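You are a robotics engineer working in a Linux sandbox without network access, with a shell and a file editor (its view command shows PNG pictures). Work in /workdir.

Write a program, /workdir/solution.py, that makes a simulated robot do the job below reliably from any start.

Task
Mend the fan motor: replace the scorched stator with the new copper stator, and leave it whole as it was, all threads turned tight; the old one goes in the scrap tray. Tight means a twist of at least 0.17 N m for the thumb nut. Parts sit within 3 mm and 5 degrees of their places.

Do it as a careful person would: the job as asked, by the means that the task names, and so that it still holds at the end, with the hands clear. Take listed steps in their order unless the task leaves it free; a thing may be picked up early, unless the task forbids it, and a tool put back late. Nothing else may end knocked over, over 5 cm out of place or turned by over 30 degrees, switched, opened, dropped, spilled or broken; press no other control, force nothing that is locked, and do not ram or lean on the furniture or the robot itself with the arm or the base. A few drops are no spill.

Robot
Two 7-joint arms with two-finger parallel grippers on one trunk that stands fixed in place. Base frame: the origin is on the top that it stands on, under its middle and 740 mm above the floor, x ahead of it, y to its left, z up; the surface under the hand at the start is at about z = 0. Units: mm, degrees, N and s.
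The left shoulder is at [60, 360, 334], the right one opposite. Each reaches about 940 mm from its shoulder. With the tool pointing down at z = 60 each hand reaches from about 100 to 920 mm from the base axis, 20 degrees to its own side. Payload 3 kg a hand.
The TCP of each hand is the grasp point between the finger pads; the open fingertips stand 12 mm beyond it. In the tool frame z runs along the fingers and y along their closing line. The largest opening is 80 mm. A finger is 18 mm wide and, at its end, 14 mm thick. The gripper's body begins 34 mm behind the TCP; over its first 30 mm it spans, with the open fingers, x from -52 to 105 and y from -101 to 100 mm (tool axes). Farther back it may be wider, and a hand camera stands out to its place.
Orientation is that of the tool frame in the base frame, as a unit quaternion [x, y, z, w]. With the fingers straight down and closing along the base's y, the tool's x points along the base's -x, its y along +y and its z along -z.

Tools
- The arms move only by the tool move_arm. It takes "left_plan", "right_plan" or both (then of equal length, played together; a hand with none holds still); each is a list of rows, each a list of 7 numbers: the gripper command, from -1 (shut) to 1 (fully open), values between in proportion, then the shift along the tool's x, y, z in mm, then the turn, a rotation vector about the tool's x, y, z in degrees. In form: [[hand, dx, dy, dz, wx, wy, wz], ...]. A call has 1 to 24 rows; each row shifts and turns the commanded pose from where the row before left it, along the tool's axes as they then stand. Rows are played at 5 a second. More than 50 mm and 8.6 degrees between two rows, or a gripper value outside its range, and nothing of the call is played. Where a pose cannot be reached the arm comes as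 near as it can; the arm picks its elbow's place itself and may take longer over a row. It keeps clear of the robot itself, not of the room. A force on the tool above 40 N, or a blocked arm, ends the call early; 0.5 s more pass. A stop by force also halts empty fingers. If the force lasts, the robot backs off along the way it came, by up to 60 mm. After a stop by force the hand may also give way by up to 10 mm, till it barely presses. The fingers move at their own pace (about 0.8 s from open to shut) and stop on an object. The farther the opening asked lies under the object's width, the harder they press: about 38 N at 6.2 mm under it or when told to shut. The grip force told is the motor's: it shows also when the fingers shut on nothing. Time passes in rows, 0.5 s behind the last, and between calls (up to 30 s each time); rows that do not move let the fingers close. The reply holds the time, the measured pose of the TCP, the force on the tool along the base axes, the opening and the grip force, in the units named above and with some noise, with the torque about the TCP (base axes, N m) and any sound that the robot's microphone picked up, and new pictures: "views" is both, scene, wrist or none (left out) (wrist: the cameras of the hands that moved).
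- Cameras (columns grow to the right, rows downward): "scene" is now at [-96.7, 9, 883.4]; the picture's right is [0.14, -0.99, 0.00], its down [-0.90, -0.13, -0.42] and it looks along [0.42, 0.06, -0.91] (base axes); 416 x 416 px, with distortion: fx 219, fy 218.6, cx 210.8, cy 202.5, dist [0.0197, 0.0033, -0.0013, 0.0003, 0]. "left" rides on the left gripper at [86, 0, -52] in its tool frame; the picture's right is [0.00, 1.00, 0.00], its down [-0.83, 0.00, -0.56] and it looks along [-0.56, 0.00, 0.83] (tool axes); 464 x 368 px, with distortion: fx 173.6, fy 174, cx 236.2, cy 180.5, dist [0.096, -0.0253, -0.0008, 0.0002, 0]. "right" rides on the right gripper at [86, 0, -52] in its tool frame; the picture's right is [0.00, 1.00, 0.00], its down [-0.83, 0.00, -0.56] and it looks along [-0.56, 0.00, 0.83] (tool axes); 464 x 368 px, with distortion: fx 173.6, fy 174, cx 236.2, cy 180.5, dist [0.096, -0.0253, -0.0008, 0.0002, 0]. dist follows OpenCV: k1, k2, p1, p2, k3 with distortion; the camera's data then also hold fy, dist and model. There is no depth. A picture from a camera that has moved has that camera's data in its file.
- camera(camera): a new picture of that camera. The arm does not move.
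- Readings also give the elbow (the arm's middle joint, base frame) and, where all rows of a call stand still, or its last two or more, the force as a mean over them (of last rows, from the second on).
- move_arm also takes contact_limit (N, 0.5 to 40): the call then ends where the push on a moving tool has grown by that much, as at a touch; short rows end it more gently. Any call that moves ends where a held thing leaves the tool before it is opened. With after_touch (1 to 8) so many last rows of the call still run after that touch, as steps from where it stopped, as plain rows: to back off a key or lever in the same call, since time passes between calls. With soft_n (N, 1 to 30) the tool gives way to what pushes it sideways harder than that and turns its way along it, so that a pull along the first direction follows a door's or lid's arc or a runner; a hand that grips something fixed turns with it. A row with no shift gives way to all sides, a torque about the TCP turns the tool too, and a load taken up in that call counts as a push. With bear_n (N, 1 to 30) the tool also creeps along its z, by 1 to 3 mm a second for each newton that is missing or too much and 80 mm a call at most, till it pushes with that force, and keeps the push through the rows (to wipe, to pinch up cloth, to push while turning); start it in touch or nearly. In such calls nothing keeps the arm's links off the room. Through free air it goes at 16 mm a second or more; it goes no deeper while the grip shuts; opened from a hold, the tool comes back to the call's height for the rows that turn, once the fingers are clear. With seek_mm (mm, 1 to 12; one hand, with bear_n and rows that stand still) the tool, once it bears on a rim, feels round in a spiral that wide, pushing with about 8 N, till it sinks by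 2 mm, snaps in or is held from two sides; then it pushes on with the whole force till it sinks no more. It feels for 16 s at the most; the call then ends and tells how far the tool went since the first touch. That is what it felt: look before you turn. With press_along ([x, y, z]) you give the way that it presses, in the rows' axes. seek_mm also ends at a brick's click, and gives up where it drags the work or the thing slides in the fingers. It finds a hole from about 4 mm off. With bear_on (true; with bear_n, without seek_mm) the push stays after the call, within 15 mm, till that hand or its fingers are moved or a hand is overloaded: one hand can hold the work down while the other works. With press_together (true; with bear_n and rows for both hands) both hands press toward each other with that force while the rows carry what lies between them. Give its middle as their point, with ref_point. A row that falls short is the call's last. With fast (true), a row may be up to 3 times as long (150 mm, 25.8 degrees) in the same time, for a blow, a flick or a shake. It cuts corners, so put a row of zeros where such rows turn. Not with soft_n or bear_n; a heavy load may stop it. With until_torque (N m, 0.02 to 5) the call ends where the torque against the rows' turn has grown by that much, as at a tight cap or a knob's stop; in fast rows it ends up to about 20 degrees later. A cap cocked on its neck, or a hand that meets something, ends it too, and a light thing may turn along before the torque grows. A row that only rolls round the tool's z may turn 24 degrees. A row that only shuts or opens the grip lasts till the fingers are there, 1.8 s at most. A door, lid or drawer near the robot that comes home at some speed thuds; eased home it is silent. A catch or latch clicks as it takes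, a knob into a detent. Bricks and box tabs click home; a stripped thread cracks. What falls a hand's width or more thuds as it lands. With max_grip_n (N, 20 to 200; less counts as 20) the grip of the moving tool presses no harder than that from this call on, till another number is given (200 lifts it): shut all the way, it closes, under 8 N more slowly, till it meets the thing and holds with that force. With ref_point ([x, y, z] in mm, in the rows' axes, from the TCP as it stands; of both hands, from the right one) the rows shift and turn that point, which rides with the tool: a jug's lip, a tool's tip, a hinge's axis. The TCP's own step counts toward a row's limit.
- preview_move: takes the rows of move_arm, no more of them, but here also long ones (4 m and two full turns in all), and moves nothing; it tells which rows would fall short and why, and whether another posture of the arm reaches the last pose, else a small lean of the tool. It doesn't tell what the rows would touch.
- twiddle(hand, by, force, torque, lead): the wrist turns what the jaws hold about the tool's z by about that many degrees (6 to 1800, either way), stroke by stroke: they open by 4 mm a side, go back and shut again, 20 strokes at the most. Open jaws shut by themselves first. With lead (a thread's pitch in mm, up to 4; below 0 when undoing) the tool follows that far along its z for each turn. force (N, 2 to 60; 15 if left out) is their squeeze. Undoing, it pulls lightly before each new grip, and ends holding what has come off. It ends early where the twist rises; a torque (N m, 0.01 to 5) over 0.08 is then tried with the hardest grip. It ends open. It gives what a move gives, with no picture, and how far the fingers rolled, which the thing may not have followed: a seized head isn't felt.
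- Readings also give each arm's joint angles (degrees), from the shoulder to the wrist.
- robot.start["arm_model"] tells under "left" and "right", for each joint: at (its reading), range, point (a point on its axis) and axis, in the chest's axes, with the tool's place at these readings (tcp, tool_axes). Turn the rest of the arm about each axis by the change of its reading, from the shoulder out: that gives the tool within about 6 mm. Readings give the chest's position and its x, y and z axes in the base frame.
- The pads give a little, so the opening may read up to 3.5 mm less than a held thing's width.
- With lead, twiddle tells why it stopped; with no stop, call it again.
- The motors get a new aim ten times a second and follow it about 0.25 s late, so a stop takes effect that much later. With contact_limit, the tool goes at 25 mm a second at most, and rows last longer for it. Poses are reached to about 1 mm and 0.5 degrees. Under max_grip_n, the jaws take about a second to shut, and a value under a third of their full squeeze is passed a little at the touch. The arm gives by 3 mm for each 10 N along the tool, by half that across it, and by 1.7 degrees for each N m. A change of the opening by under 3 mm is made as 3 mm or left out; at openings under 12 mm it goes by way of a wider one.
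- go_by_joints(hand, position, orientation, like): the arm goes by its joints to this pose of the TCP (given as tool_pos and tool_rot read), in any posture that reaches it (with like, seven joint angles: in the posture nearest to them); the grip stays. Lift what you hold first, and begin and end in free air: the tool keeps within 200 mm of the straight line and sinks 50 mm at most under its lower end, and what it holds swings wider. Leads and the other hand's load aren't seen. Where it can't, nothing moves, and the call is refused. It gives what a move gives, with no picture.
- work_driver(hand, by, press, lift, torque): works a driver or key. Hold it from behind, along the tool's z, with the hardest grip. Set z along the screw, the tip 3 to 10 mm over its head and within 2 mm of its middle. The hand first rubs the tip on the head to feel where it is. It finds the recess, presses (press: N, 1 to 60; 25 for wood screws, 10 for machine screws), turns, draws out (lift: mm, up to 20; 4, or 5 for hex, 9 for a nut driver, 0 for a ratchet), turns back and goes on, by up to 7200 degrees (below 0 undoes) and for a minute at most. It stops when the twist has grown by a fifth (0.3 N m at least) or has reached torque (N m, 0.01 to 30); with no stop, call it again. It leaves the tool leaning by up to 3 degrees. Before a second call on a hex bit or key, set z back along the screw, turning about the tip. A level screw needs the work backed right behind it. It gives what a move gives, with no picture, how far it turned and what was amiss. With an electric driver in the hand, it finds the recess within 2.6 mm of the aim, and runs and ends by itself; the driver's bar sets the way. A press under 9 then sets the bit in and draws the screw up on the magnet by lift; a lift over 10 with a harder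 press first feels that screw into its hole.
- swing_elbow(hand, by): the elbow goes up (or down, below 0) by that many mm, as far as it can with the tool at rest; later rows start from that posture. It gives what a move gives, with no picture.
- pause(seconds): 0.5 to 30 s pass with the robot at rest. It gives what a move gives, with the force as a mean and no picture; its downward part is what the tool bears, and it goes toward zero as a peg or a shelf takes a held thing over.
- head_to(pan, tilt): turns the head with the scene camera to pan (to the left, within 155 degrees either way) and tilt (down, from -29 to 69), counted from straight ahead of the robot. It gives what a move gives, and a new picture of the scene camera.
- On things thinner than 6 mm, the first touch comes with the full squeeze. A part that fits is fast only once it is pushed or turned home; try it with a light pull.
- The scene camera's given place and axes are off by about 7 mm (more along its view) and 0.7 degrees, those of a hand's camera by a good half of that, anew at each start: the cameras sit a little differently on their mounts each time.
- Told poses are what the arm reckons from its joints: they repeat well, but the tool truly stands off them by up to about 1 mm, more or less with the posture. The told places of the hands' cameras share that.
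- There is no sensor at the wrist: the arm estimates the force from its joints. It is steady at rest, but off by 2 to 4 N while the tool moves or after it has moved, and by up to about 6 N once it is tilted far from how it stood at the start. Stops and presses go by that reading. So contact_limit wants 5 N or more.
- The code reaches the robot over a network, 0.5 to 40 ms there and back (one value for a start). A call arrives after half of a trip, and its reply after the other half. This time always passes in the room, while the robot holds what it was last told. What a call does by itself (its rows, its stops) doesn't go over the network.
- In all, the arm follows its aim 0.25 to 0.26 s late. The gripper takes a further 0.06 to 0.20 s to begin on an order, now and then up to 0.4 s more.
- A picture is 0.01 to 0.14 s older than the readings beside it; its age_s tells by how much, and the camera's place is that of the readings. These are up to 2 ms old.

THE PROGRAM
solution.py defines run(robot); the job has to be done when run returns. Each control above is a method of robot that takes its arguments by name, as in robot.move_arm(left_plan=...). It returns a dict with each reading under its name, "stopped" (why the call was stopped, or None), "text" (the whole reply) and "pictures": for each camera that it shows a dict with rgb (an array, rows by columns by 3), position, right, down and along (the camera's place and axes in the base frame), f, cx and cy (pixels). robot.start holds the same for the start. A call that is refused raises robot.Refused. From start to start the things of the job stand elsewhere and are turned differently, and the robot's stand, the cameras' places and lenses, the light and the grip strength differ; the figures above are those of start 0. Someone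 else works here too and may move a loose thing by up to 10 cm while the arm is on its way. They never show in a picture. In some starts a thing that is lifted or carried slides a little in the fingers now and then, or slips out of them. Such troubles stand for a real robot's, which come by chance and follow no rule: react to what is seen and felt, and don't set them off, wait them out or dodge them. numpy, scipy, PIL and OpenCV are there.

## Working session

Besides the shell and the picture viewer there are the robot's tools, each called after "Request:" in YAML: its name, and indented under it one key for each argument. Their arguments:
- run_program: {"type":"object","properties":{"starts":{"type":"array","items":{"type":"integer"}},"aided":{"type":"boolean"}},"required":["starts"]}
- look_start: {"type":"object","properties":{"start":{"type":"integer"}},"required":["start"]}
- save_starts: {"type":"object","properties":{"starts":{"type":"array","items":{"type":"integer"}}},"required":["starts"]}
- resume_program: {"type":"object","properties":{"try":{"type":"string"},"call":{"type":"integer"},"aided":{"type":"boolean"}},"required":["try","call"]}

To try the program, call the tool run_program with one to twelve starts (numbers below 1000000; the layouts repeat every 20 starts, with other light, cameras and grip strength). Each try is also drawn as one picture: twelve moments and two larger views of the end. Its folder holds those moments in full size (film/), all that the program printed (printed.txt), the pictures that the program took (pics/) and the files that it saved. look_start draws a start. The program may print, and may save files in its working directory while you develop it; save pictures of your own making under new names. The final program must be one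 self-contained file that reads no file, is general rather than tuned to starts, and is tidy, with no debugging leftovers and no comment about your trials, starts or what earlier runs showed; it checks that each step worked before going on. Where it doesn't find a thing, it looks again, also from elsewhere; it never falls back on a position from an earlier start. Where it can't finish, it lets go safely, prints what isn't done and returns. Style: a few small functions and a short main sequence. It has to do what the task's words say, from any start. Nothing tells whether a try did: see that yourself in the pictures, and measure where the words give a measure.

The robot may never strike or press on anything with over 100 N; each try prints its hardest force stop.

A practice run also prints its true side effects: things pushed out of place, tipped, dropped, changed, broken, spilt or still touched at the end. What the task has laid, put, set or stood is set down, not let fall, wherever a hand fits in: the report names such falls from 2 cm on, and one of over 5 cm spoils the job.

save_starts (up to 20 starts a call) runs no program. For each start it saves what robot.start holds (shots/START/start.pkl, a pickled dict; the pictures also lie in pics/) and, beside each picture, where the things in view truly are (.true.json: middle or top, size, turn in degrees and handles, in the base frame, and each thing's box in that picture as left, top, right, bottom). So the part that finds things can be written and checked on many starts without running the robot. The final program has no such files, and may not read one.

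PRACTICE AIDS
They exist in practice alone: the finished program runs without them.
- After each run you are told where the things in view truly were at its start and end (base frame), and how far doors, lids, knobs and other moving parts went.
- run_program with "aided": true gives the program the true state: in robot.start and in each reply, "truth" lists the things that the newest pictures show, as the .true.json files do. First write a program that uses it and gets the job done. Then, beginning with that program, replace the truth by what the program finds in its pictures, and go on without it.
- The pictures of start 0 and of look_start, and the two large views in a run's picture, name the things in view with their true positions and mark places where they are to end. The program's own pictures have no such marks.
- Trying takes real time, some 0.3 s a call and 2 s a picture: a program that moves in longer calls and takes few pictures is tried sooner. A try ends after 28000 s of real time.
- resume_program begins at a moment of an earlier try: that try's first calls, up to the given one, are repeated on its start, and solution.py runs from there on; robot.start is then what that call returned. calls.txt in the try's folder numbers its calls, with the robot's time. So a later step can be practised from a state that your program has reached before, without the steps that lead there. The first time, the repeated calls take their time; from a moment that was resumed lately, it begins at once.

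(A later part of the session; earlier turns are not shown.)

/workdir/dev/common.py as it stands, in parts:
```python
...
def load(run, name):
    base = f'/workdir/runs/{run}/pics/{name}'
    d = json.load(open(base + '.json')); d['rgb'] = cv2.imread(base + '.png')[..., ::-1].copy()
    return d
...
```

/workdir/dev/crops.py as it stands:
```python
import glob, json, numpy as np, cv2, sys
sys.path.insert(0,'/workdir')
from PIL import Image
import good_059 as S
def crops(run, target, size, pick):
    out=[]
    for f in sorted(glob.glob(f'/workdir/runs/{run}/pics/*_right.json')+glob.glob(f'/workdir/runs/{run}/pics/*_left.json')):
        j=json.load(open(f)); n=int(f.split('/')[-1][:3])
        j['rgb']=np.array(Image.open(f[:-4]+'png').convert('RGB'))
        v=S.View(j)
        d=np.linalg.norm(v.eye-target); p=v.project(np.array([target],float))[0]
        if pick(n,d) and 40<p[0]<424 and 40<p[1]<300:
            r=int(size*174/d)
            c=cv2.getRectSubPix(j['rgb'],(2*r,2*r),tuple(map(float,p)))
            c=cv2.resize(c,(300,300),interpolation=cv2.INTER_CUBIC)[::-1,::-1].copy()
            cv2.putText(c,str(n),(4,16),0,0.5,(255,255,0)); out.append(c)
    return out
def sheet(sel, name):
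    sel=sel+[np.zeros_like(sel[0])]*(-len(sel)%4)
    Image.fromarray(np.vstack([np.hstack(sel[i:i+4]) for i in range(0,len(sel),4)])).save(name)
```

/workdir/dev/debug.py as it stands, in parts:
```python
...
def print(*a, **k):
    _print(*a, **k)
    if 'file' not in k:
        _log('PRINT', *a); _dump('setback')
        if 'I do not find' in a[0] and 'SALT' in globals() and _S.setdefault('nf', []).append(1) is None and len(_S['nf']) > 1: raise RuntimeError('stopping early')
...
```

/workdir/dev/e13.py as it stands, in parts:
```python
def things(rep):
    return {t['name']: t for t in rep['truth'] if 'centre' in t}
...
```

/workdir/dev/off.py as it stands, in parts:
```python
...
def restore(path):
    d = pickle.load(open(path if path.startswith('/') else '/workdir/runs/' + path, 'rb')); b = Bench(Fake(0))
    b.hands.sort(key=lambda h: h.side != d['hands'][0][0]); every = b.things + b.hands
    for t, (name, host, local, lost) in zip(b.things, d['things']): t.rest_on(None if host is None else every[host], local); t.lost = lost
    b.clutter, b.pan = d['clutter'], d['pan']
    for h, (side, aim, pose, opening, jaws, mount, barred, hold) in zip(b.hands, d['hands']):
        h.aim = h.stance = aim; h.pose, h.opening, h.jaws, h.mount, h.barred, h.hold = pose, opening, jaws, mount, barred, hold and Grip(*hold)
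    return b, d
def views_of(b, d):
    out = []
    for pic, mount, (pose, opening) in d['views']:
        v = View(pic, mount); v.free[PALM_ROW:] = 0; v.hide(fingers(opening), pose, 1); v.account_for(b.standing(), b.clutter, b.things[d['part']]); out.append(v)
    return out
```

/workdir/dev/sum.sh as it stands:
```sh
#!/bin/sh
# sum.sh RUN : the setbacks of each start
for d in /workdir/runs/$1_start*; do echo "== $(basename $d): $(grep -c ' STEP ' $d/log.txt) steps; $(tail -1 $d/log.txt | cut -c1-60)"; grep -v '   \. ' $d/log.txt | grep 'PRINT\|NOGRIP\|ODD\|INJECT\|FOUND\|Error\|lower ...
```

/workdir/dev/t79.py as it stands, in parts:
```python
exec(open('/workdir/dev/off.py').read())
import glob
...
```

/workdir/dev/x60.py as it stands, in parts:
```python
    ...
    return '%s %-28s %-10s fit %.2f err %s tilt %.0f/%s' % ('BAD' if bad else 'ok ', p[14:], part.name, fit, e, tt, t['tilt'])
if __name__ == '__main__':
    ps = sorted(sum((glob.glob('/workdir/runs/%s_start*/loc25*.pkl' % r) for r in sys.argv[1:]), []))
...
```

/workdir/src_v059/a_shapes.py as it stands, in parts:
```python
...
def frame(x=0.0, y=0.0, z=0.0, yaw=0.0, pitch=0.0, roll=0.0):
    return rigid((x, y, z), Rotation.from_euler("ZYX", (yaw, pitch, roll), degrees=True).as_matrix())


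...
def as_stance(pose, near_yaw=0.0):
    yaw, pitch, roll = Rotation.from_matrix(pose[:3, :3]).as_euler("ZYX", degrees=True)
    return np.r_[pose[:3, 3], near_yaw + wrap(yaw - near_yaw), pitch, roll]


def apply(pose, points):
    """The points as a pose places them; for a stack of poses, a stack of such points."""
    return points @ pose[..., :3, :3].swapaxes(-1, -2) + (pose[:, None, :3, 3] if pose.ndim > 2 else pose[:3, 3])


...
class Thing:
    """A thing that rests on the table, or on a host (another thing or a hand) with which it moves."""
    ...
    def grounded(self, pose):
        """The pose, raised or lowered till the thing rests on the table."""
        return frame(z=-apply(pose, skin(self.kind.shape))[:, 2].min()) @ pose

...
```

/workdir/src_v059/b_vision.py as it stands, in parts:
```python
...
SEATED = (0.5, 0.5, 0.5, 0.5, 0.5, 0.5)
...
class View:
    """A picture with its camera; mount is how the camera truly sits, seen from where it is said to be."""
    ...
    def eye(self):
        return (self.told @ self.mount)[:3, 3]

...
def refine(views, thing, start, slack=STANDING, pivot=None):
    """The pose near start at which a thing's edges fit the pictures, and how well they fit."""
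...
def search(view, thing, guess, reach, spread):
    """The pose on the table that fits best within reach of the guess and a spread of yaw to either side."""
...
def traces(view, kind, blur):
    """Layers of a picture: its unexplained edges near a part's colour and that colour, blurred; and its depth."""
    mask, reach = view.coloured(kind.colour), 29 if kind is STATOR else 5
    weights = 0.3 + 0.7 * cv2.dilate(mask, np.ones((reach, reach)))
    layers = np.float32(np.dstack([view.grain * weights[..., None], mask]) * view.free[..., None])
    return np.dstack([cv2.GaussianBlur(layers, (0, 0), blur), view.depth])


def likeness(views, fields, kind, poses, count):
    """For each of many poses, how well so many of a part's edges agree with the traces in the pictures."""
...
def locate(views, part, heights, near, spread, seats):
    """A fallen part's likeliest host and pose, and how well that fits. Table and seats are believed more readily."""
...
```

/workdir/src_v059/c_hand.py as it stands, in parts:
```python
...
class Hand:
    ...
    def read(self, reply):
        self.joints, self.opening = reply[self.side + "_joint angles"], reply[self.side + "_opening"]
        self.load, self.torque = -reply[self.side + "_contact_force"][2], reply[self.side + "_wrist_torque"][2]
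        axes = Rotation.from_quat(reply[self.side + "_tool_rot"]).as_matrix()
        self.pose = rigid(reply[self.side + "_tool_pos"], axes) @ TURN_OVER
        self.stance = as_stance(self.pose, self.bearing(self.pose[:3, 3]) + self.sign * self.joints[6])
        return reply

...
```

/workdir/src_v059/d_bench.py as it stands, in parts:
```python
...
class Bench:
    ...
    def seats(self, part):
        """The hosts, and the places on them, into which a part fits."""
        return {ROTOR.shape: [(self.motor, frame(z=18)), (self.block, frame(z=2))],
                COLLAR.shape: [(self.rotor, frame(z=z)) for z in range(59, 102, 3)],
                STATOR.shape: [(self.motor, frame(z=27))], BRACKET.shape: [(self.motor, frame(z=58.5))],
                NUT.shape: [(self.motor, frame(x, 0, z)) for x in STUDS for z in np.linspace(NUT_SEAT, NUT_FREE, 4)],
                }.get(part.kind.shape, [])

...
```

Request:
run_program:
  starts: [146,147]
  aided: true

```text
start 146: the program ran to its end; ended at 1693 s after 802 calls; force stops 0; side effects: none; picture: runs/062_start146/film.png
truly, at the start (base frame, mm): motor base middle [321.0, 120.0, 52.0], turned -59.0 degrees; copper stator middle [328.0, -43.0, 20.0], turned 142.0 degrees; bearing bracket middle [321.0, 120.0, 82.0], turned -59.0 degrees; scorched stator middle [321.0, 120.0, 47.0], turned -59.0 degrees; scrap top [290.0, -170.0, 4.0], turned -90.0 degrees; fan motor leaflet middle [579.0, 121.0, 133.0], turned -90.0 degrees; rotor block middle [360.0, 270.0, 10.0], turned -90.0 degrees; scrap tray middle [290.0, -170.0, 11.0], turned -90.0 degrees
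truly, at the end (base frame, mm): motor base middle [319.0, 122.0, 52.0], turned -58.0 degrees; copper stator middle [320.0, 122.0, 47.0], turned -148.0 degrees; rotor middle [320.0, 122.0, 71.0], turned -58.0 degrees; bearing bracket middle [320.0, 121.0, 82.0], turned -58.0 degrees; thumb nut middle [293.0, 162.0, 101.0], turned -140.0 degrees; thumb nut middle [345.0, 81.0, 101.0], turned 94.0 degrees; scorched stator middle [292.0, -170.0, 24.0], turned -44.0 degrees; scrap top [290.0, -170.0, 4.0], turned -90.0 degrees
Trying again: the scorched stator slipped out of the fingers.

start 147: the program ran to its end; ended at 1123 s after 672 calls; force stops 0; side effects: none; picture: runs/062_start147/film.png
truly, at the start (base frame, mm): motor base middle [188.0, 139.0, 52.0], turned -115.0 degrees; copper stator middle [295.0, -67.0, 20.0], turned -169.0 degrees; bearing bracket middle [188.0, 139.0, 82.0], turned -115.0 degrees; thumb nut middle [208.0, 182.0, 101.0], turned -115.0 degrees; thumb nut middle [168.0, 95.0, 101.0], turned -115.0 degrees; scorched stator middle [188.0, 139.0, 47.0], turned -115.0 degrees; scrap top [152.0, -163.0, 4.0], turned -132.0 degrees; fan motor leaflet middle [570.0, -41.0, 133.0], turned -99.0 degrees; rotor block middle [360.0, 170.0, 10.0], turned -90.0 degrees
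truly, at the end (base frame, mm): motor base middle [189.0, 137.0, 52.0], turned -114.0 degrees; copper stator middle [190.0, 137.0, 47.0], turned 156.0 degrees; rotor middle [189.0, 137.0, 71.0], turned -112.0 degrees; bearing bracket middle [189.0, 137.0, 82.0], turned -114.0 degrees; thumb nut middle [209.0, 181.0, 101.0], turned -100.0 degrees; thumb nut middle [169.0, 93.0, 101.0], turned -24.0 degrees; scorched stator middle [152.0, -163.0, 24.0], turned -147.0 degrees; scrap top [152.0, -163.0, 4.0], turned -132.0 degrees
Trying again: the thumb nut slipped out of the fingers.
Trying again: the bracket slipped out of the fingers.
```

```bash
cd /workdir && N=30 dev/sum.sh 062 | cut -c1-200; grep -n "locate\|LOST" runs/062_start146/log.txt | cut -c1-200 | head -40
```

```text
== 062_start146: 12 steps; 1692.6 #802 END cpu 338
 407.5 #258 ! the scorched stator slipped out of the fingers.
1234.9 #493 FOUND scorched stator motor [-0 0 47] tilt 0 fit 0.11 err [ 0.5 -0.2 -5. ] yaw -1.3 tilt 10
== 062_start147: 12 steps; 1123.4 #672 END cpu 107
 303.4 #178 ! the thumb nut slipped out of the fingers.
 340.9 #194 FOUND thumb nut motor [48 -0 106] tilt 0 fit 0.91 err [ 0.6 -1.5 -0.9] yaw 0 tilt 0
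 456.4 #257 ! the bracket slipped out of the fingers.
 496.2 #272 FOUND bracket motor [0 -0 83] tilt 0 fit 0.44 err [0.1 0. 0.5] yaw -0 tilt 0
320: 427.0 #265 LOST scorched stator at [-0.0, -0.0, 54.0]
333: 448.4 #277 locate scorched stator 4 70 motor [320.5, 123.1, 27.5, -58.5, 0.0, 0.0] fit 0.22 err [ 0.5  0.1 -4.5] yaw -1.5 tilt 10
343: 480.4 #286 locate scorched stator 4 70 motor [320.5, 123.1, 27.5, -58.5, 0.0, 0.0] fit 0.16 err [ 0.5  0.1 -4.5] yaw -1.5 tilt 10
359: 524.4 #301 locate scorched stator 4 70 motor [320.5, 123.1, 27.5, -58.5, 0.0, 0.0] fit 0.32 err [ 0.5  0.1 -4.5] yaw -1.5 tilt 10
375: 570.3 #316 locate scorched stator 8 25 motor [320.5, 123.1, 27.5, -58.5, 0.0, 0.0] fit 0.27 err [ 0.5  0.1 -4.5] yaw -1.5 tilt 10
385: 617.3 #325 locate scorched stator 4 70 motor [320.5, 123.1, 27.5, -58.5, 0.0, 0.0] fit 0.21 err [ 0.5  0.1 -4.5] yaw -1.5 tilt 10
395: 651.9 #334 locate scorched stator 4 70 None [323.4, 119.8, 30.6, -56.8, -10.5, 0.0] fit 0.32 err [ 1.4 -0.1 -1.7] yaw 0.2 tilt 10
408: 691.8 #346 locate scorched stator 8 25 motor [320.5, 123.1, 27.5, -58.5, 0.0, 0.0] fit 0.30 err [ 0.5  0.1 -4.5] yaw -1.5 tilt 10
418: 738.3 #355 locate scorched stator 4 70 motor [320.5, 123.1, 27.5, -58.5, 0.0, 0.0] fit 0.09 err [ 0.5  0.1 -4.5] yaw -1.5 tilt 10
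431: 779.1 #367 locate scorched stator 4 70 None [-25.9, -27.6, 0.8, -179.5, 0.0, -0.0] fit 0.27 err [-345.9 -150.6  -31.2] yaw -32.5 tilt 10
447: 829.9 #382 locate scorched stator 4 70 motor [320.5, 123.1, 27.5, -58.5, 0.0, 0.0] fit 0.17 err [ 0.5  0.1 -4.5] yaw -1.5 tilt 10
457: 867.1 #391 locate scorched stator 4 70 None [-101.4, 107.4, 0.1, -101.5, 0.0, 0.0] fit 0.25 err [-421.4  -15.6  -31.9] yaw -44.5 tilt 10
492: 953.9 #419 locate scorched stator 4 70 None [376.4, 279.1, -0.3, 2.0, 0.0, 0.0] fit 0.24 err [ 56.4 156.1 -32.3] yaw -31.0 tilt 10
508:1005.8 #434 locate scorched stator 4 70 None [317.8, -51.9, 84.8, -142.3, 34.4, -130.8] fit 0.18 err [  12.9 -182.3   22. ] yaw 4.7 tilt 10
522:1054.5 #447 locate scorched stator 4 70 None [325.0, -181.8, 21.1, -180.0, -24.6, 41.2] fit 0.28 err [  11.2 -291.6  -17.3] yaw -33.0 tilt 10
537:1105.1 #461 locate scorched stator 4 70 None [53.6, -84.8, 112.8, -61.2, -28.5, -14.5] fit 0.17 err [-266.5 -197.3   77.8] yaw -4.2 tilt 10
547:1142.2 #470 locate scorched stator 4 70 None [452.2, -194.4, 1.2, 30.6, 0.0, 0.0] fit 0.15 err [ 132.2 -317.4  -30.8] yaw -2.4 tilt 10
564:1199.4 #486 locate scorched stator 4 70 None [338.2, -215.6, 39.4, 13.4, -66.2, -98.0] fit 0.11 err [  16.1 -318.7  -13.7] yaw -19.6 tilt 10
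```

```bash
cd /workdir && cat dev/off.py | cut -c1-200; grep -h "FOUND scorched" runs/0[4-6]*/log.txt | cut -c1-140 | grep -v "\[-[12] -13 53\]" | head -60
```

```text
import pickle, sys, time
for f in ('a_shapes', 'b_vision', 'c_hand', 'd_bench', 'e_job'): exec(compile(open(f'/workdir/src/{f}.py').read(), f, 'exec'))
np.set_printoptions(suppress=True, precision=1, linewidth=200)
class Fake:
    class Refused(Exception): pass
    def __init__(s, n): s.start = pickle.load(open(f'/workdir/shots/{n}/start.pkl', 'rb'))
    def preview_move(s, **k): return {'text': ''}
def from_truth(n):
    import json
    t = {t['name']: t for t in json.load(open(f'/workdir/shots/{n}/pics/000_scene.true.json'))['things'] if 'centre' in t}
    b = Bench(Fake(n))
    for th, name in ((b.motor, 'motor base'), (b.block, 'rotor block'), (b.new, 'copper stator'), (b.tray, 'scrap tray')):
        th.local = frame(*t[name]['centre'][:2], 0, t[name]['yaw']) if name in t else frame(300, -600)
    b.leaflet.local = frame(900, 0); b.pan = -45
    return b
def restore(path):
    d = pickle.load(open(path if path.startswith('/') else '/workdir/runs/' + path, 'rb')); b = Bench(Fake(0))
    b.hands.sort(key=lambda h: h.side != d['hands'][0][0]); every = b.things + b.hands
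    for t, (name, host, local, lost) in zip(b.things, d['things']): t.rest_on(None if host is None else every[host], local); t.lost = lost
    b.clutter, b.pan = d['clutter'], d['pan']
    for h, (side, aim, pose, opening, jaws, mount, barred, hold) in zip(b.hands, d['hands']):
        h.aim = h.stance = aim; h.pose, h.opening, h.jaws, h.mount, h.barred, h.hold = pose, opening, jaws, mount, barred, hold and Grip(*hold)
    return b, d
def views_of(b, d):
    out = []
    for pic, mount, (pose, opening) in d['views']:
        v = View(pic, mount); v.free[PALM_ROW:] = 0; v.hide(fingers(opening), pose, 1); v.account_for(b.standing(), b.clutter, b.things[d['part']]); out.append(v)
    return out
1114.3 #497 FOUND scorched stator None [14.0, -106.0, 29.0] tilt 47 fit 0.74 err [-2.3  0.5 -1.4] yaw -6.5 tilt 134
1207.9 #528 FOUND scorched stator None [452.0, 94.0, 18.0] tilt 0 fit 0.78 -
 738.1 #374 FOUND scorched stator None [23.0, -110.0, 18.0] tilt 0 fit 0.82 err [-0.5  1.1 -1.8] yaw -0.1 tilt 0
 927.8 #445 FOUND scorched stator None [40.0, -95.0, 19.0] tilt 0 fit 0.58 err [ 0.7 -0.1 -1.8] yaw -0.0 tilt 5
1014.6 #476 FOUND scorched stator None [310.0, 313.0, 18.0] tilt 0 fit 0.63 err [ 0.6  0.2 -1.5] yaw 0.5 tilt 0
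 652.6 #339 FOUND scorched stator None [-6.0, 80.0, 18.0] tilt 0 fit 0.69 err [-0.1 -0.3 -1.5] yaw -0.5 tilt 0
 703.7 #363 FOUND scorched stator None [92.0, -152.0, 18.0] tilt 0 fit 0.77 err [ 0.6  0.1 -1.6] yaw 0.4 tilt 0
1371.6 #596 FOUND scorched stator None [304.0, 104.0, 22.0] tilt 0 fit 0.74 err [-0.7  0.3 -0.6] yaw 0.1 tilt 0
1456.0 #630 FOUND scorched stator None [-266.0, 167.0, 17.0] tilt 0 fit 0.86 err [-0.3  0.5 -1.2] yaw -0.2 tilt 0
 905.0 #428 FOUND scorched stator None [127.0, -130.0, 17.0] tilt 0 fit 0.82 err [-0.  -0.8 -1.6] yaw 0.4 tilt 0
1045.2 #472 FOUND scorched stator None [85.0, -120.0, 17.0] tilt 0 fit 0.77 err [-0.3 -0.7 -1.8] yaw -0.1 tilt 0
 483.8 #279 FOUND scorched stator None [-15.0, 137.0, 25.0] tilt 22 fit 0.62 err [-0.2  0.6 -0.6] yaw -0.1 tilt 22
 583.7 #319 FOUND scorched stator None [-186.0, -233.0, 18.0] tilt 0 fit 0.70 err [ 0.   0.3 -0.9] yaw -0.1 tilt 0
 779.3 #378 FOUND scorched stator None [-230.0, -312.0, 19.0] tilt 0 fit 0.68 err [-0.9  0.3 -0.9] yaw 0.8 tilt 0
1032.7 #466 FOUND scorched stator None [-1.0, 110.0, 27.0] tilt 90 fit 0.68 err [ 0.3 -1.4 -0.5] yaw 0.1 tilt 90
1117.8 #498 FOUND scorched stator None [426.0, 122.0, 18.0] tilt 0 fit 0.78 err [-1.3 -1.5 -1.4] yaw -0.3 tilt 180
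 506.7 #288 FOUND scorched stator None [-17.0, 116.0, 19.0] tilt 0 fit 0.64 err [-0.8  0.3 -1.7] yaw 0.5 tilt 4
 597.6 #324 FOUND scorched stator None [73.0, -171.0, 21.0] tilt 0 fit 0.75 err [-1.  -0.  -2.3] yaw 0.6 tilt 0
 684.2 #358 FOUND scorched stator None [170.0, 14.0, 17.0] tilt 0 fit 0.78 err [-1.7  0.  -2.2] yaw -0.4 tilt 0
 464.5 #283 FOUND scorched stator None [10.0, 109.0, 18.0] tilt 0 fit 0.70 err [ 0.5 -0.1 -1.4] yaw -0.5 tilt 0
 786.7 #408 FOUND scorched stator None [216.0, 187.0, 26.0] tilt 90 fit 0.70 err [-0.   0.4 -0.2] yaw -0.3 tilt 90
 890.2 #445 FOUND scorched stator None [30.0, 256.0, 27.0] tilt 90 fit 0.72 err [ 0.7  0.5 -0.1] yaw 0.2 tilt 90
 983.5 #480 FOUND scorched stator None [332.0, 497.0, 17.0] tilt 0 fit 0.83 err [ 0.8  0.8 -1.1] yaw 0.4 tilt 180
 538.8 #301 FOUND scorched stator None [-22.0, -104.0, 28.0] tilt 36 fit 0.57 err [-0.4  0.6 -1.3] yaw 0.5 tilt 144
 625.8 #333 FOUND scorched stator None [295.0, 339.0, 18.0] tilt 0 fit 0.74 err [-0.1  1.2 -1.2] yaw -0.0 tilt 180
 912.9 #428 FOUND scorched stator None [-4.0, 99.0, 18.0] tilt 0 fit 0.79 err [-0.5 -0.3 -1.3] yaw -0.1 tilt 0
 995.3 #458 FOUND scorched stator None [520.0, 258.0, 18.0] tilt 0 fit 0.74 err [-1.3  0.5 -1.2] yaw 0.2 tilt 0
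 691.7 #352 FOUND scorched stator None [72.0, 115.0, 26.0] tilt 21 fit 0.71 err [ 0.6 -0.6 -1.1] yaw 1.8 tilt 21
 792.9 #393 FOUND scorched stator None [236.0, 462.0, 18.0] tilt 0 fit 0.81 err [-0.1 -0.5 -1.4] yaw 0.1 tilt 0
 515.5 #299 FOUND scorched stator None [-22.0, 150.0, 18.0] tilt 0 fit 0.73 err [ 0.6 -0.9 -1.2] yaw 0.0 tilt 180
 661.2 #341 FOUND scorched stator None [85.0, -105.0, 18.0] tilt 0 fit 0.76 err [ 0.   0.5 -1.4] yaw 0.1 tilt 0
1369.7 #588 FOUND scorched stator None [-1.0, -13.0, 53.0] tilt 26 fit 0.41 err [-0.5 -0.2 -1.3] yaw -6.3 tilt 25
1450.4 #607 FOUND scorched stator None [-2.0, -13.0, 53.0] tilt 25 fit 0.47 err [-0.4  0.  -1.1] yaw -5.9 tilt 25
1531.2 #627 FOUND scorched stator None [-2.0, -13.0, 53.0] tilt 24 fit 0.45 err [-0.4 -0.  -1.2] yaw -0.4 tilt 25
1612.4 #647 FOUND scorched stator None [-2.0, -13.0, 53.0] tilt 24 fit 0.47 err [-0.2  0.  -1.3] yaw -6.0 tilt 25
1693.2 #667 FOUND scorched stator None [-2.0, -13.0, 53.0] tilt 24 fit 0.47 err [-0.1  0.  -1.6] yaw -6.0 tilt 25
1775.3 #688 FOUND scorched stator None [-2.0, -13.0, 53.0] tilt 24 fit 0.45 err [-0.4 -0.  -1.4] yaw -0.5 tilt 25
1856.6 #708 FOUND scorched stator None [-2.0, -13.0, 53.0] tilt 26 fit 0.47 err [-0.4 -0.1 -1.1] yaw -6.3 tilt 25
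1938.0 #728 FOUND scorched stator None [-2.0, -13.0, 53.0] tilt 24 fit 0.46 err [-0.4  0.  -1.4] yaw -5.6 tilt 25
1606.2 #54 FOUND scorched stator motor [0.0, -0.0, 47.0] tilt 0 fit 0.30 -
1234.9 #493 FOUND scorched stator motor [-0.0, 0.0, 47.0] tilt 0 fit 0.11 err [ 0.5 -0.2 -5. ] yaw -1.3 tilt 10
```

```bash
cd /workdir && nproc && ls dev/*.py | tr '\n' ' ' && cat > dev/black.py <<'E'
import sys, glob, pickle, os
os.environ['OMP_NUM_THREADS']='1'; os.environ['OPENBLAS_NUM_THREADS']='1'
exec(open('/workdir/dev/off.py').read())
cv2.setNumThreads(1)
from multiprocessing import Pool
NAME={5:'scorched stator',4:'copper stator',6:'rotor',8:'bearing bracket'}
HALF={5:20,4:20,6:53,8:24.3}
def one(path):
    b,d=restore(path); part=b.things[d['part']]; views=views_of(b,d)
    heights=cv2.erode(b.heights(),np.ones((2,2)))
    host,local,fit=locate(views,part,heights,d['near'],d['spread'],b.seats(part))
    pose=host.pose@local if host else local
    t=[t for t in d['truth'] if t['name']==NAME[d['part']] and 'centre' in t]
    c=apply(pose,np.array([0,0,HALF[d['part']]]))
    seat=[h.pose@s for h,s in b.seats(part)]
    sf=likeness(views,[traces(v,part.kind,0.6) for v in views],part.kind,np.array([refine(views,part,p,SEATED)[0] for p in seat]),64)
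    tm=apply(inv(b.motor.pose),np.array(t[0]['centre'],float)).round() if t else None
    return '%s %s fit %.2f seat %s err %s true %s tilt %s near %.0f'%(path[14:].replace('_start','/').replace('loc','').replace('.pkl',''), 'H' if host else '-', fit, sf.round(2).tolist(), '%.0f'%norm(c-t[0]['centre']) if t else '?', tm, t and t[0]['tilt'], norm(d['near']-b.motor.pose[:2,3]))
if __name__=='__main__':
    idx=int(sys.argv[1]); paths=[]
    for pat in sys.argv[2:]:
        for p in sorted(glob.glob('/workdir/runs/'+pat)):
            try:
                if pickle.load(open(p,'rb'))['part']==idx: paths.append(p)
            except Exception as e: pass
    print(len(paths))
    with Pool(os.cpu_count()) as pool:
        for r in pool.imap(one,paths): print(r,flush=True)
E
time python3 dev/black.py 5 '062_start146/loc70_02*.pkl' '062_start146/loc70_03[0-4]*.pkl' '059*/loc70*.pkl' '058_start311/loc70_0[56][80]*.pkl' '05[0-6]*/loc70*.pkl' 2>&1 | tail -60
```

```text
2
dev/common.py dev/crops.py dev/debug.py dev/dims.py dev/drops.py dev/e1.py dev/e10.py dev/e11.py dev/e12.py dev/e13.py dev/e14.py dev/e15.py dev/e2.py dev/e3.py dev/e4.py dev/e5.py dev/e6.py dev/e7.py dev/e8.py dev/e9.py dev/ed1.py dev/ed2.py dev/ins.py dev/kin.py dev/layouts.py dev/lib0.py dev/lib1.py dev/mont.py dev/off.py dev/p1.py dev/p2.py dev/p3.py dev/p38.py dev/p39.py dev/p4.py dev/p40.py dev/p41.py dev/p5.py dev/p6.py dev/p7.py dev/p8.py dev/probe.py dev/res98.py dev/shw.py dev/solution_plain_037.py dev/state98.py dev/sub.py dev/t1.py dev/t10.py dev/t2.py dev/t20.py dev/t21.py dev/t22.py dev/t23.py dev/t3.py dev/t30.py dev/t31.py dev/t32.py dev/t4.py dev/t40.py dev/t41.py dev/t42.py dev/t43.py dev/t44.py dev/t5.py dev/t50.py dev/t6.py dev/t60.py dev/t61.py dev/t62.py dev/t63.py dev/t64.py dev/t65.py dev/t66.py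 dev/t67.py dev/t68.py dev/t69.py dev/t7.py dev/t70.py dev/t71.py dev/t72.py dev/t73.py dev/t74.py dev/t75.py dev/t76.py dev/t77.py dev/t78.py dev/t79.py dev/t8.py dev/t9.py dev/tools.py dev/unused.py dev/vis.py dev/x1.py dev/x2.py dev/x24.py dev/x25.py dev/x26.py dev/x28.py dev/x29.py dev/x30.py dev/x31.py dev/x60.py 36
062/146/70_0277 H fit 0.22 seat [0.22] err 5 true [-0. -0. 51.] tilt 10 near 0
062/146/70_0286 H fit 0.16 seat [0.16] err 5 true [-0. -0. 51.] tilt 10 near 0
062/146/70_0301 H fit 0.32 seat [0.32] err 5 true [-0. -0. 51.] tilt 10 near 62
062/146/70_0325 H fit 0.21 seat [0.21] err 5 true [-0. -0. 51.] tilt 10 near 130
062/146/70_0334 H fit 0.18 seat [0.18] err 5 true [-0. -0. 51.] tilt 10 near 138
059/311/70_0009 H fit 0.24 seat [0.24] err ? true None tilt [] near 13
059/311/70_0018 H fit 0.20 seat [0.2] err ? true None tilt [] near 0
059/311/70_0027 H fit 0.25 seat [0.25] err 5 true [-1. -0. 51.] tilt 10 near 62
059/311/70_0045 H fit 0.23 seat [0.23] err ? true None tilt [] near 115
058/311/70_0588 - fit 0.39 seat [0.03] err 1 true [ -2. -12.  54.] tilt 25 near 39
058/311/70_0607 - fit 0.47 seat [0.03] err 1 true [ -2. -12.  54.] tilt 25 near 13
058/311/70_0688 - fit 0.46 seat [0.02] err 1 true [ -2. -12.  54.] tilt 25 near 13
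050/226/70_0346 - fit 0.81 seat [-0.0] err 2 true [  92. -153.   20.] tilt 0 near 200
050/227/70_0596 - fit 0.74 seat [0.0] err 1 true [304. 105.  23.] tilt 0 near 320
050/227/70_0630 - fit 0.86 seat [-0.0] err 1 true [-266.  167.   19.] tilt 0 near 315
050/232/70_0428 - fit 0.82 seat [0.01] err 2 true [ 126. -129.   19.] tilt 0 near 189
050/232/70_0463 - fit 0.79 seat [0.0] err 2 true [  84. -120.   19.] tilt 0 near 181
050/233/70_0279 - fit 0.60 seat [0.0] err 1 true [-15. 137.  26.] tilt 22 near 154
050/233/70_0319 - fit 0.70 seat [-0.01] err 1 true [-186. -233.   19.] tilt 0 near 299
050/233/70_0350 - fit 0.63 seat [0.0] err 1 true [-231. -311.   19.] tilt 0 near 299
050/234/70_0466 - fit 0.67 seat [0.01] err 2 true [ -2. 110.  27.] tilt 90 near 90
050/234/70_0498 - fit 0.78 seat [0.0] err 2 true [425. 124.  19.] tilt 180 near 440
051/233/70_0279 - fit 0.66 seat [-0.0] err 2 true [-18. 117.  21.] tilt 4 near 149
054/261/70_0324 - fit 0.75 seat [0.0] err 3 true [  73. -170.   23.] tilt 0 near 174
054/261/70_0358 - fit 0.78 seat [0.01] err 3 true [170.  16.  19.] tilt 0 near 171
054/265/70_0283 - fit 0.69 seat [0.0] err 2 true [ 10. 109.  19.] tilt 0 near 92
055/267/70_0408 - fit 0.70 seat [0.0] err 0 true [217. 187.  27.] tilt 90 near 277
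055/267/70_0445 - fit 0.72 seat [0.0] err 1 true [ 31. 255.  27.] tilt 90 near 251
055/267/70_0480 - fit 0.83 seat [0.0] err 2 true [333. 497.  19.] tilt 180 near 596
056/283/70_0292 - fit 0.59 seat [0.02] err 1 true [ -22. -104.   30.] tilt 144 near 82
056/283/70_0333 - fit 0.74 seat [0.0] err 2 true [296. 340.  20.] tilt 180 near 450
056/285/70_0428 - fit 0.79 seat [0.01] err 1 true [ -4. 100.  20.] tilt 0 near 94
056/285/70_0458 - fit 0.74 seat [0.0] err 2 true [521. 259.  20.] tilt 0 near 580
056/290/70_0338 - fit 0.79 seat [0.0] err 3 true [ 72. 115.  27.] tilt 21 near 168
056/290/70_0393 - fit 0.81 seat [0.0] err 2 true [236. 462.  20.] tilt 0 near 519
056/294/70_0290 - fit 0.69 seat [0.0] err 1 true [-23. 150.  19.] tilt 180 near 77
real	5m2.249s
user	9m18.210s
sys	0m31.065s
```

```bash
cd /workdir && cat > dev/seatfit.py <<'E'
import sys, glob, pickle, os
os.environ['OMP_NUM_THREADS']='1'; os.environ['OPENBLAS_NUM_THREADS']='1'
exec(open('/workdir/dev/off.py').read())
cv2.setNumThreads(1)
from multiprocessing import Pool
NAME={5:'scorched stator',4:'copper stator',6:'rotor',8:'bearing bracket'}
HALF={5:20,4:20,6:53,8:24.3}
def one(path):
    try:
        b,d=restore(path); part=b.things[d['part']]; views=views_of(b,d)
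    except Exception as e: return None
    t=[t for t in d['truth'] if t['name']==NAME[d['part']] and 'centre' in t]
    if not t or len(views)<2: return None
    seat=[h.pose@s for h,s in b.seats(part)]
    sf=likeness(views,[traces(v,part.kind,0.6) for v in views],part.kind,np.array([refine(views,part,p,SEATED)[0] for p in seat]),64)
    return [(part.name, path[14:], float(f), float(norm(apply(p,np.array([0,0,HALF[d['part']]]))-t[0]['centre'])), t[0]['tilt']) for f,p in zip(sf,seat)]
if __name__=='__main__':
    paths=[]
    for p in sorted(glob.glob('/workdir/runs/05*/loc70*.pkl')+glob.glob('/workdir/runs/04[5-9]*/loc70*.pkl')+glob.glob('/workdir/runs/062*/loc70*.pkl')):
        try:
            if pickle.load(open(p,'rb'))['part'] in NAME: paths.append(p)
        except Exception as e: pass
    print(len(paths))
    with Pool(2) as pool: res=[x for r in pool.imap(one,paths) if r for x in r]
    pickle.dump(res,open('/workdir/dev/seatfit.pkl','wb'))
    for name in sorted({r[0] for r in res}):
        rs=[r for r in res if r[0]==name]
        print(name,len(rs))
        print('  seated', sorted(round(r[2],2) for r in rs if r[3]<2.5))
        print('  near  ', [(round(r[2],2),round(r[3]),r[4]) for r in sorted(rs,key=lambda r:-r[2]) if 2.5<=r[3]<40][:14])
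        print('  far   ', [(round(r[2],2),round(r[3])) for r in sorted(rs,key=lambda r:-r[2]) if r[3]>=40][:8])
E
time python3 dev/seatfit.py
```

```text
307
bracket 98
  seated [0.36, 0.4, 0.4, 0.41, 0.41, 0.41, 0.41, 0.44, 0.45]
  near   [(0.41, 3, 0)]
  far    [(0.05, 260), (0.03, 153), (0.03, 235), (0.03, 322), (0.02, 376), (0.02, 344), (0.02, 345), (0.02, 433)]
new stator 76
  seated []
  near   [(0.11, 11, 162), (0.11, 12, 162), (0.1, 11, 162), (0.1, 12, 162), (0.1, 11, 162), (0.09, 12, 162), (0.07, 12, 162), (0.07, 12, 162), (0.07, 11, 162), (0.06, 11, 162), (0.04, 11, 162), (0.03, 11, 162), (0.03, 12, 162), (0.03, 12, 162)]
  far    [(0.03, 201), (0.02, 134), (0.02, 171), (0.02, 171), (0.01, 129), (0.01, 157), (0.01, 172), (0.01, 97)]
rotor 156
  seated [0.38, 0.39, 0.39, 0.39, 0.39, 0.41, 0.41, 0.42, 0.42, 0.42, 0.42, 0.43, 0.43, 0.44, 0.45, 0.45, 0.47, 0.49, 0.53, 0.54, 0.56, 0.57, 0.58]
  near   [(0.42, 3, 0), (0.41, 3, 0), (0.39, 3, 0), (0.09, 25, 80), (0.06, 20, 27)]
  far    [(0.23, 104), (0.23, 158), (0.22, 160), (0.22, 106), (0.22, 94), (0.2, 91), (0.19, 123), (0.19, 206)]
scorched stator 49
  seated []
  near   [(0.32, 5, 10), (0.25, 5, 10), (0.22, 5, 10), (0.21, 5, 10), (0.18, 5, 10), (0.18, 5, 10), (0.17, 5, 10), (0.16, 5, 10), (0.15, 5, 10), (0.09, 5, 10), (0.04, 14, 25), (0.03, 5, 10), (0.03, 14, 25), (0.03, 14, 25)]
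  far    [(0.02, 107), (0.01, 183), (0.01, 173), (0.01, 112), (0.01, 103), (0.0, 258), (0.0, 140), (0.0, 389)]
real	1m19.785s
user	2m32.298s
sys	0m3.755s
```

```bash
cd /workdir && grep go_by runs/061_start146/calls.txt | tr '\n' ';'; echo; python3 - <<'E'
import sys; sys.path.insert(0,'dev')
from crops import *
# motor yaw over time, from the saved pictures
b=S.Bench.__new__(S.Bench)
m=S.Thing('motor',S.BASE); m.local=S.frame(321,120,0,-59)
last=None
for f in sorted(glob.glob('runs/061_start146/pics/*_right.json')):
    j=json.load(open(f)); j['rgb']=np.array(Image.open(f[:-4]+'png').convert('RGB')); v=S.View(j); v.free[318:]=0
    if np.linalg.norm(v.eye[:2]-(320,120))>170 or v.eye[2]>260: continue
    pose,fit=S.refine([v],m,S.search(v,m,m.pose,12,12))
    if fit>0.3:
        m.local=m.grounded(pose); s=S.as_stance(pose)[[0,1,3]]
        if last is None or np.abs(s-last).max()>3.5: print(f[-14:-11], s.round(), round(fit,2)); last=s
E
```

```text
2 4.0 s go_by_joints;4 7.9 s go_by_joints;5 10.9 s go_by_joints;6 13.9 s go_by_joints;9 21.2 s go_by_joints;21 46.1 s go_by_joints;31 69.7 s go_by_joints;109 194.8 s go_by_joints;110 197.8 s go_by_joints;123 227.1 s go_by_joints;153 305.3 s go_by_joints;154 308.3 s go_by_joints;196 402.7 s go_by_joints;264 506.4 s go_by_joints;381 668.7 s go_by_joints;554 942.2 s go_by_joints;631 1050.9 s go_by_joints;
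052 [324. 120. -59.] 0.32
130 [315. 125. -49.] 0.35
358 [310. 124. -49.] 0.32
```

```bash
cd /workdir && sed -n '92,110p' runs/061_start146/calls.txt | tr '\n' ';'; ls runs/061_start146/pics | grep right.png | awk -F_ '$1>90 && $1<175 {printf "%s ", $1}'; python3 - <<'E'
import sys; sys.path.insert(0,'dev')
from crops import *
a=crops('061_start146',np.array([320,120,80]),95,lambda n,d:d<330 and 50<n<185)
print(len(a)); sheet(a[:12],'pics/chk146.png')
E
```

```text
92 169.9 s move_arm;93 170.6 s move_arm;94 171.9 s move_arm;95 174.5 s move_arm;96 175.4 s move_arm;97 176.2 s move_arm;98 176.9 s move_arm;99 178.2 s move_arm;100 179.0 s move_arm;101 179.9 s move_arm;102 180.7 s move_arm;103 181.4 s move_arm;104 182.8 s move_arm;105 183.5 s move_arm;106 185.0 s move_arm;107 186.1 s move_arm;108 191.6 s move_arm;109 194.8 s go_by_joints;110 197.8 s go_by_joints;130 140 142 146 148 154 156 162 165 173 12
```

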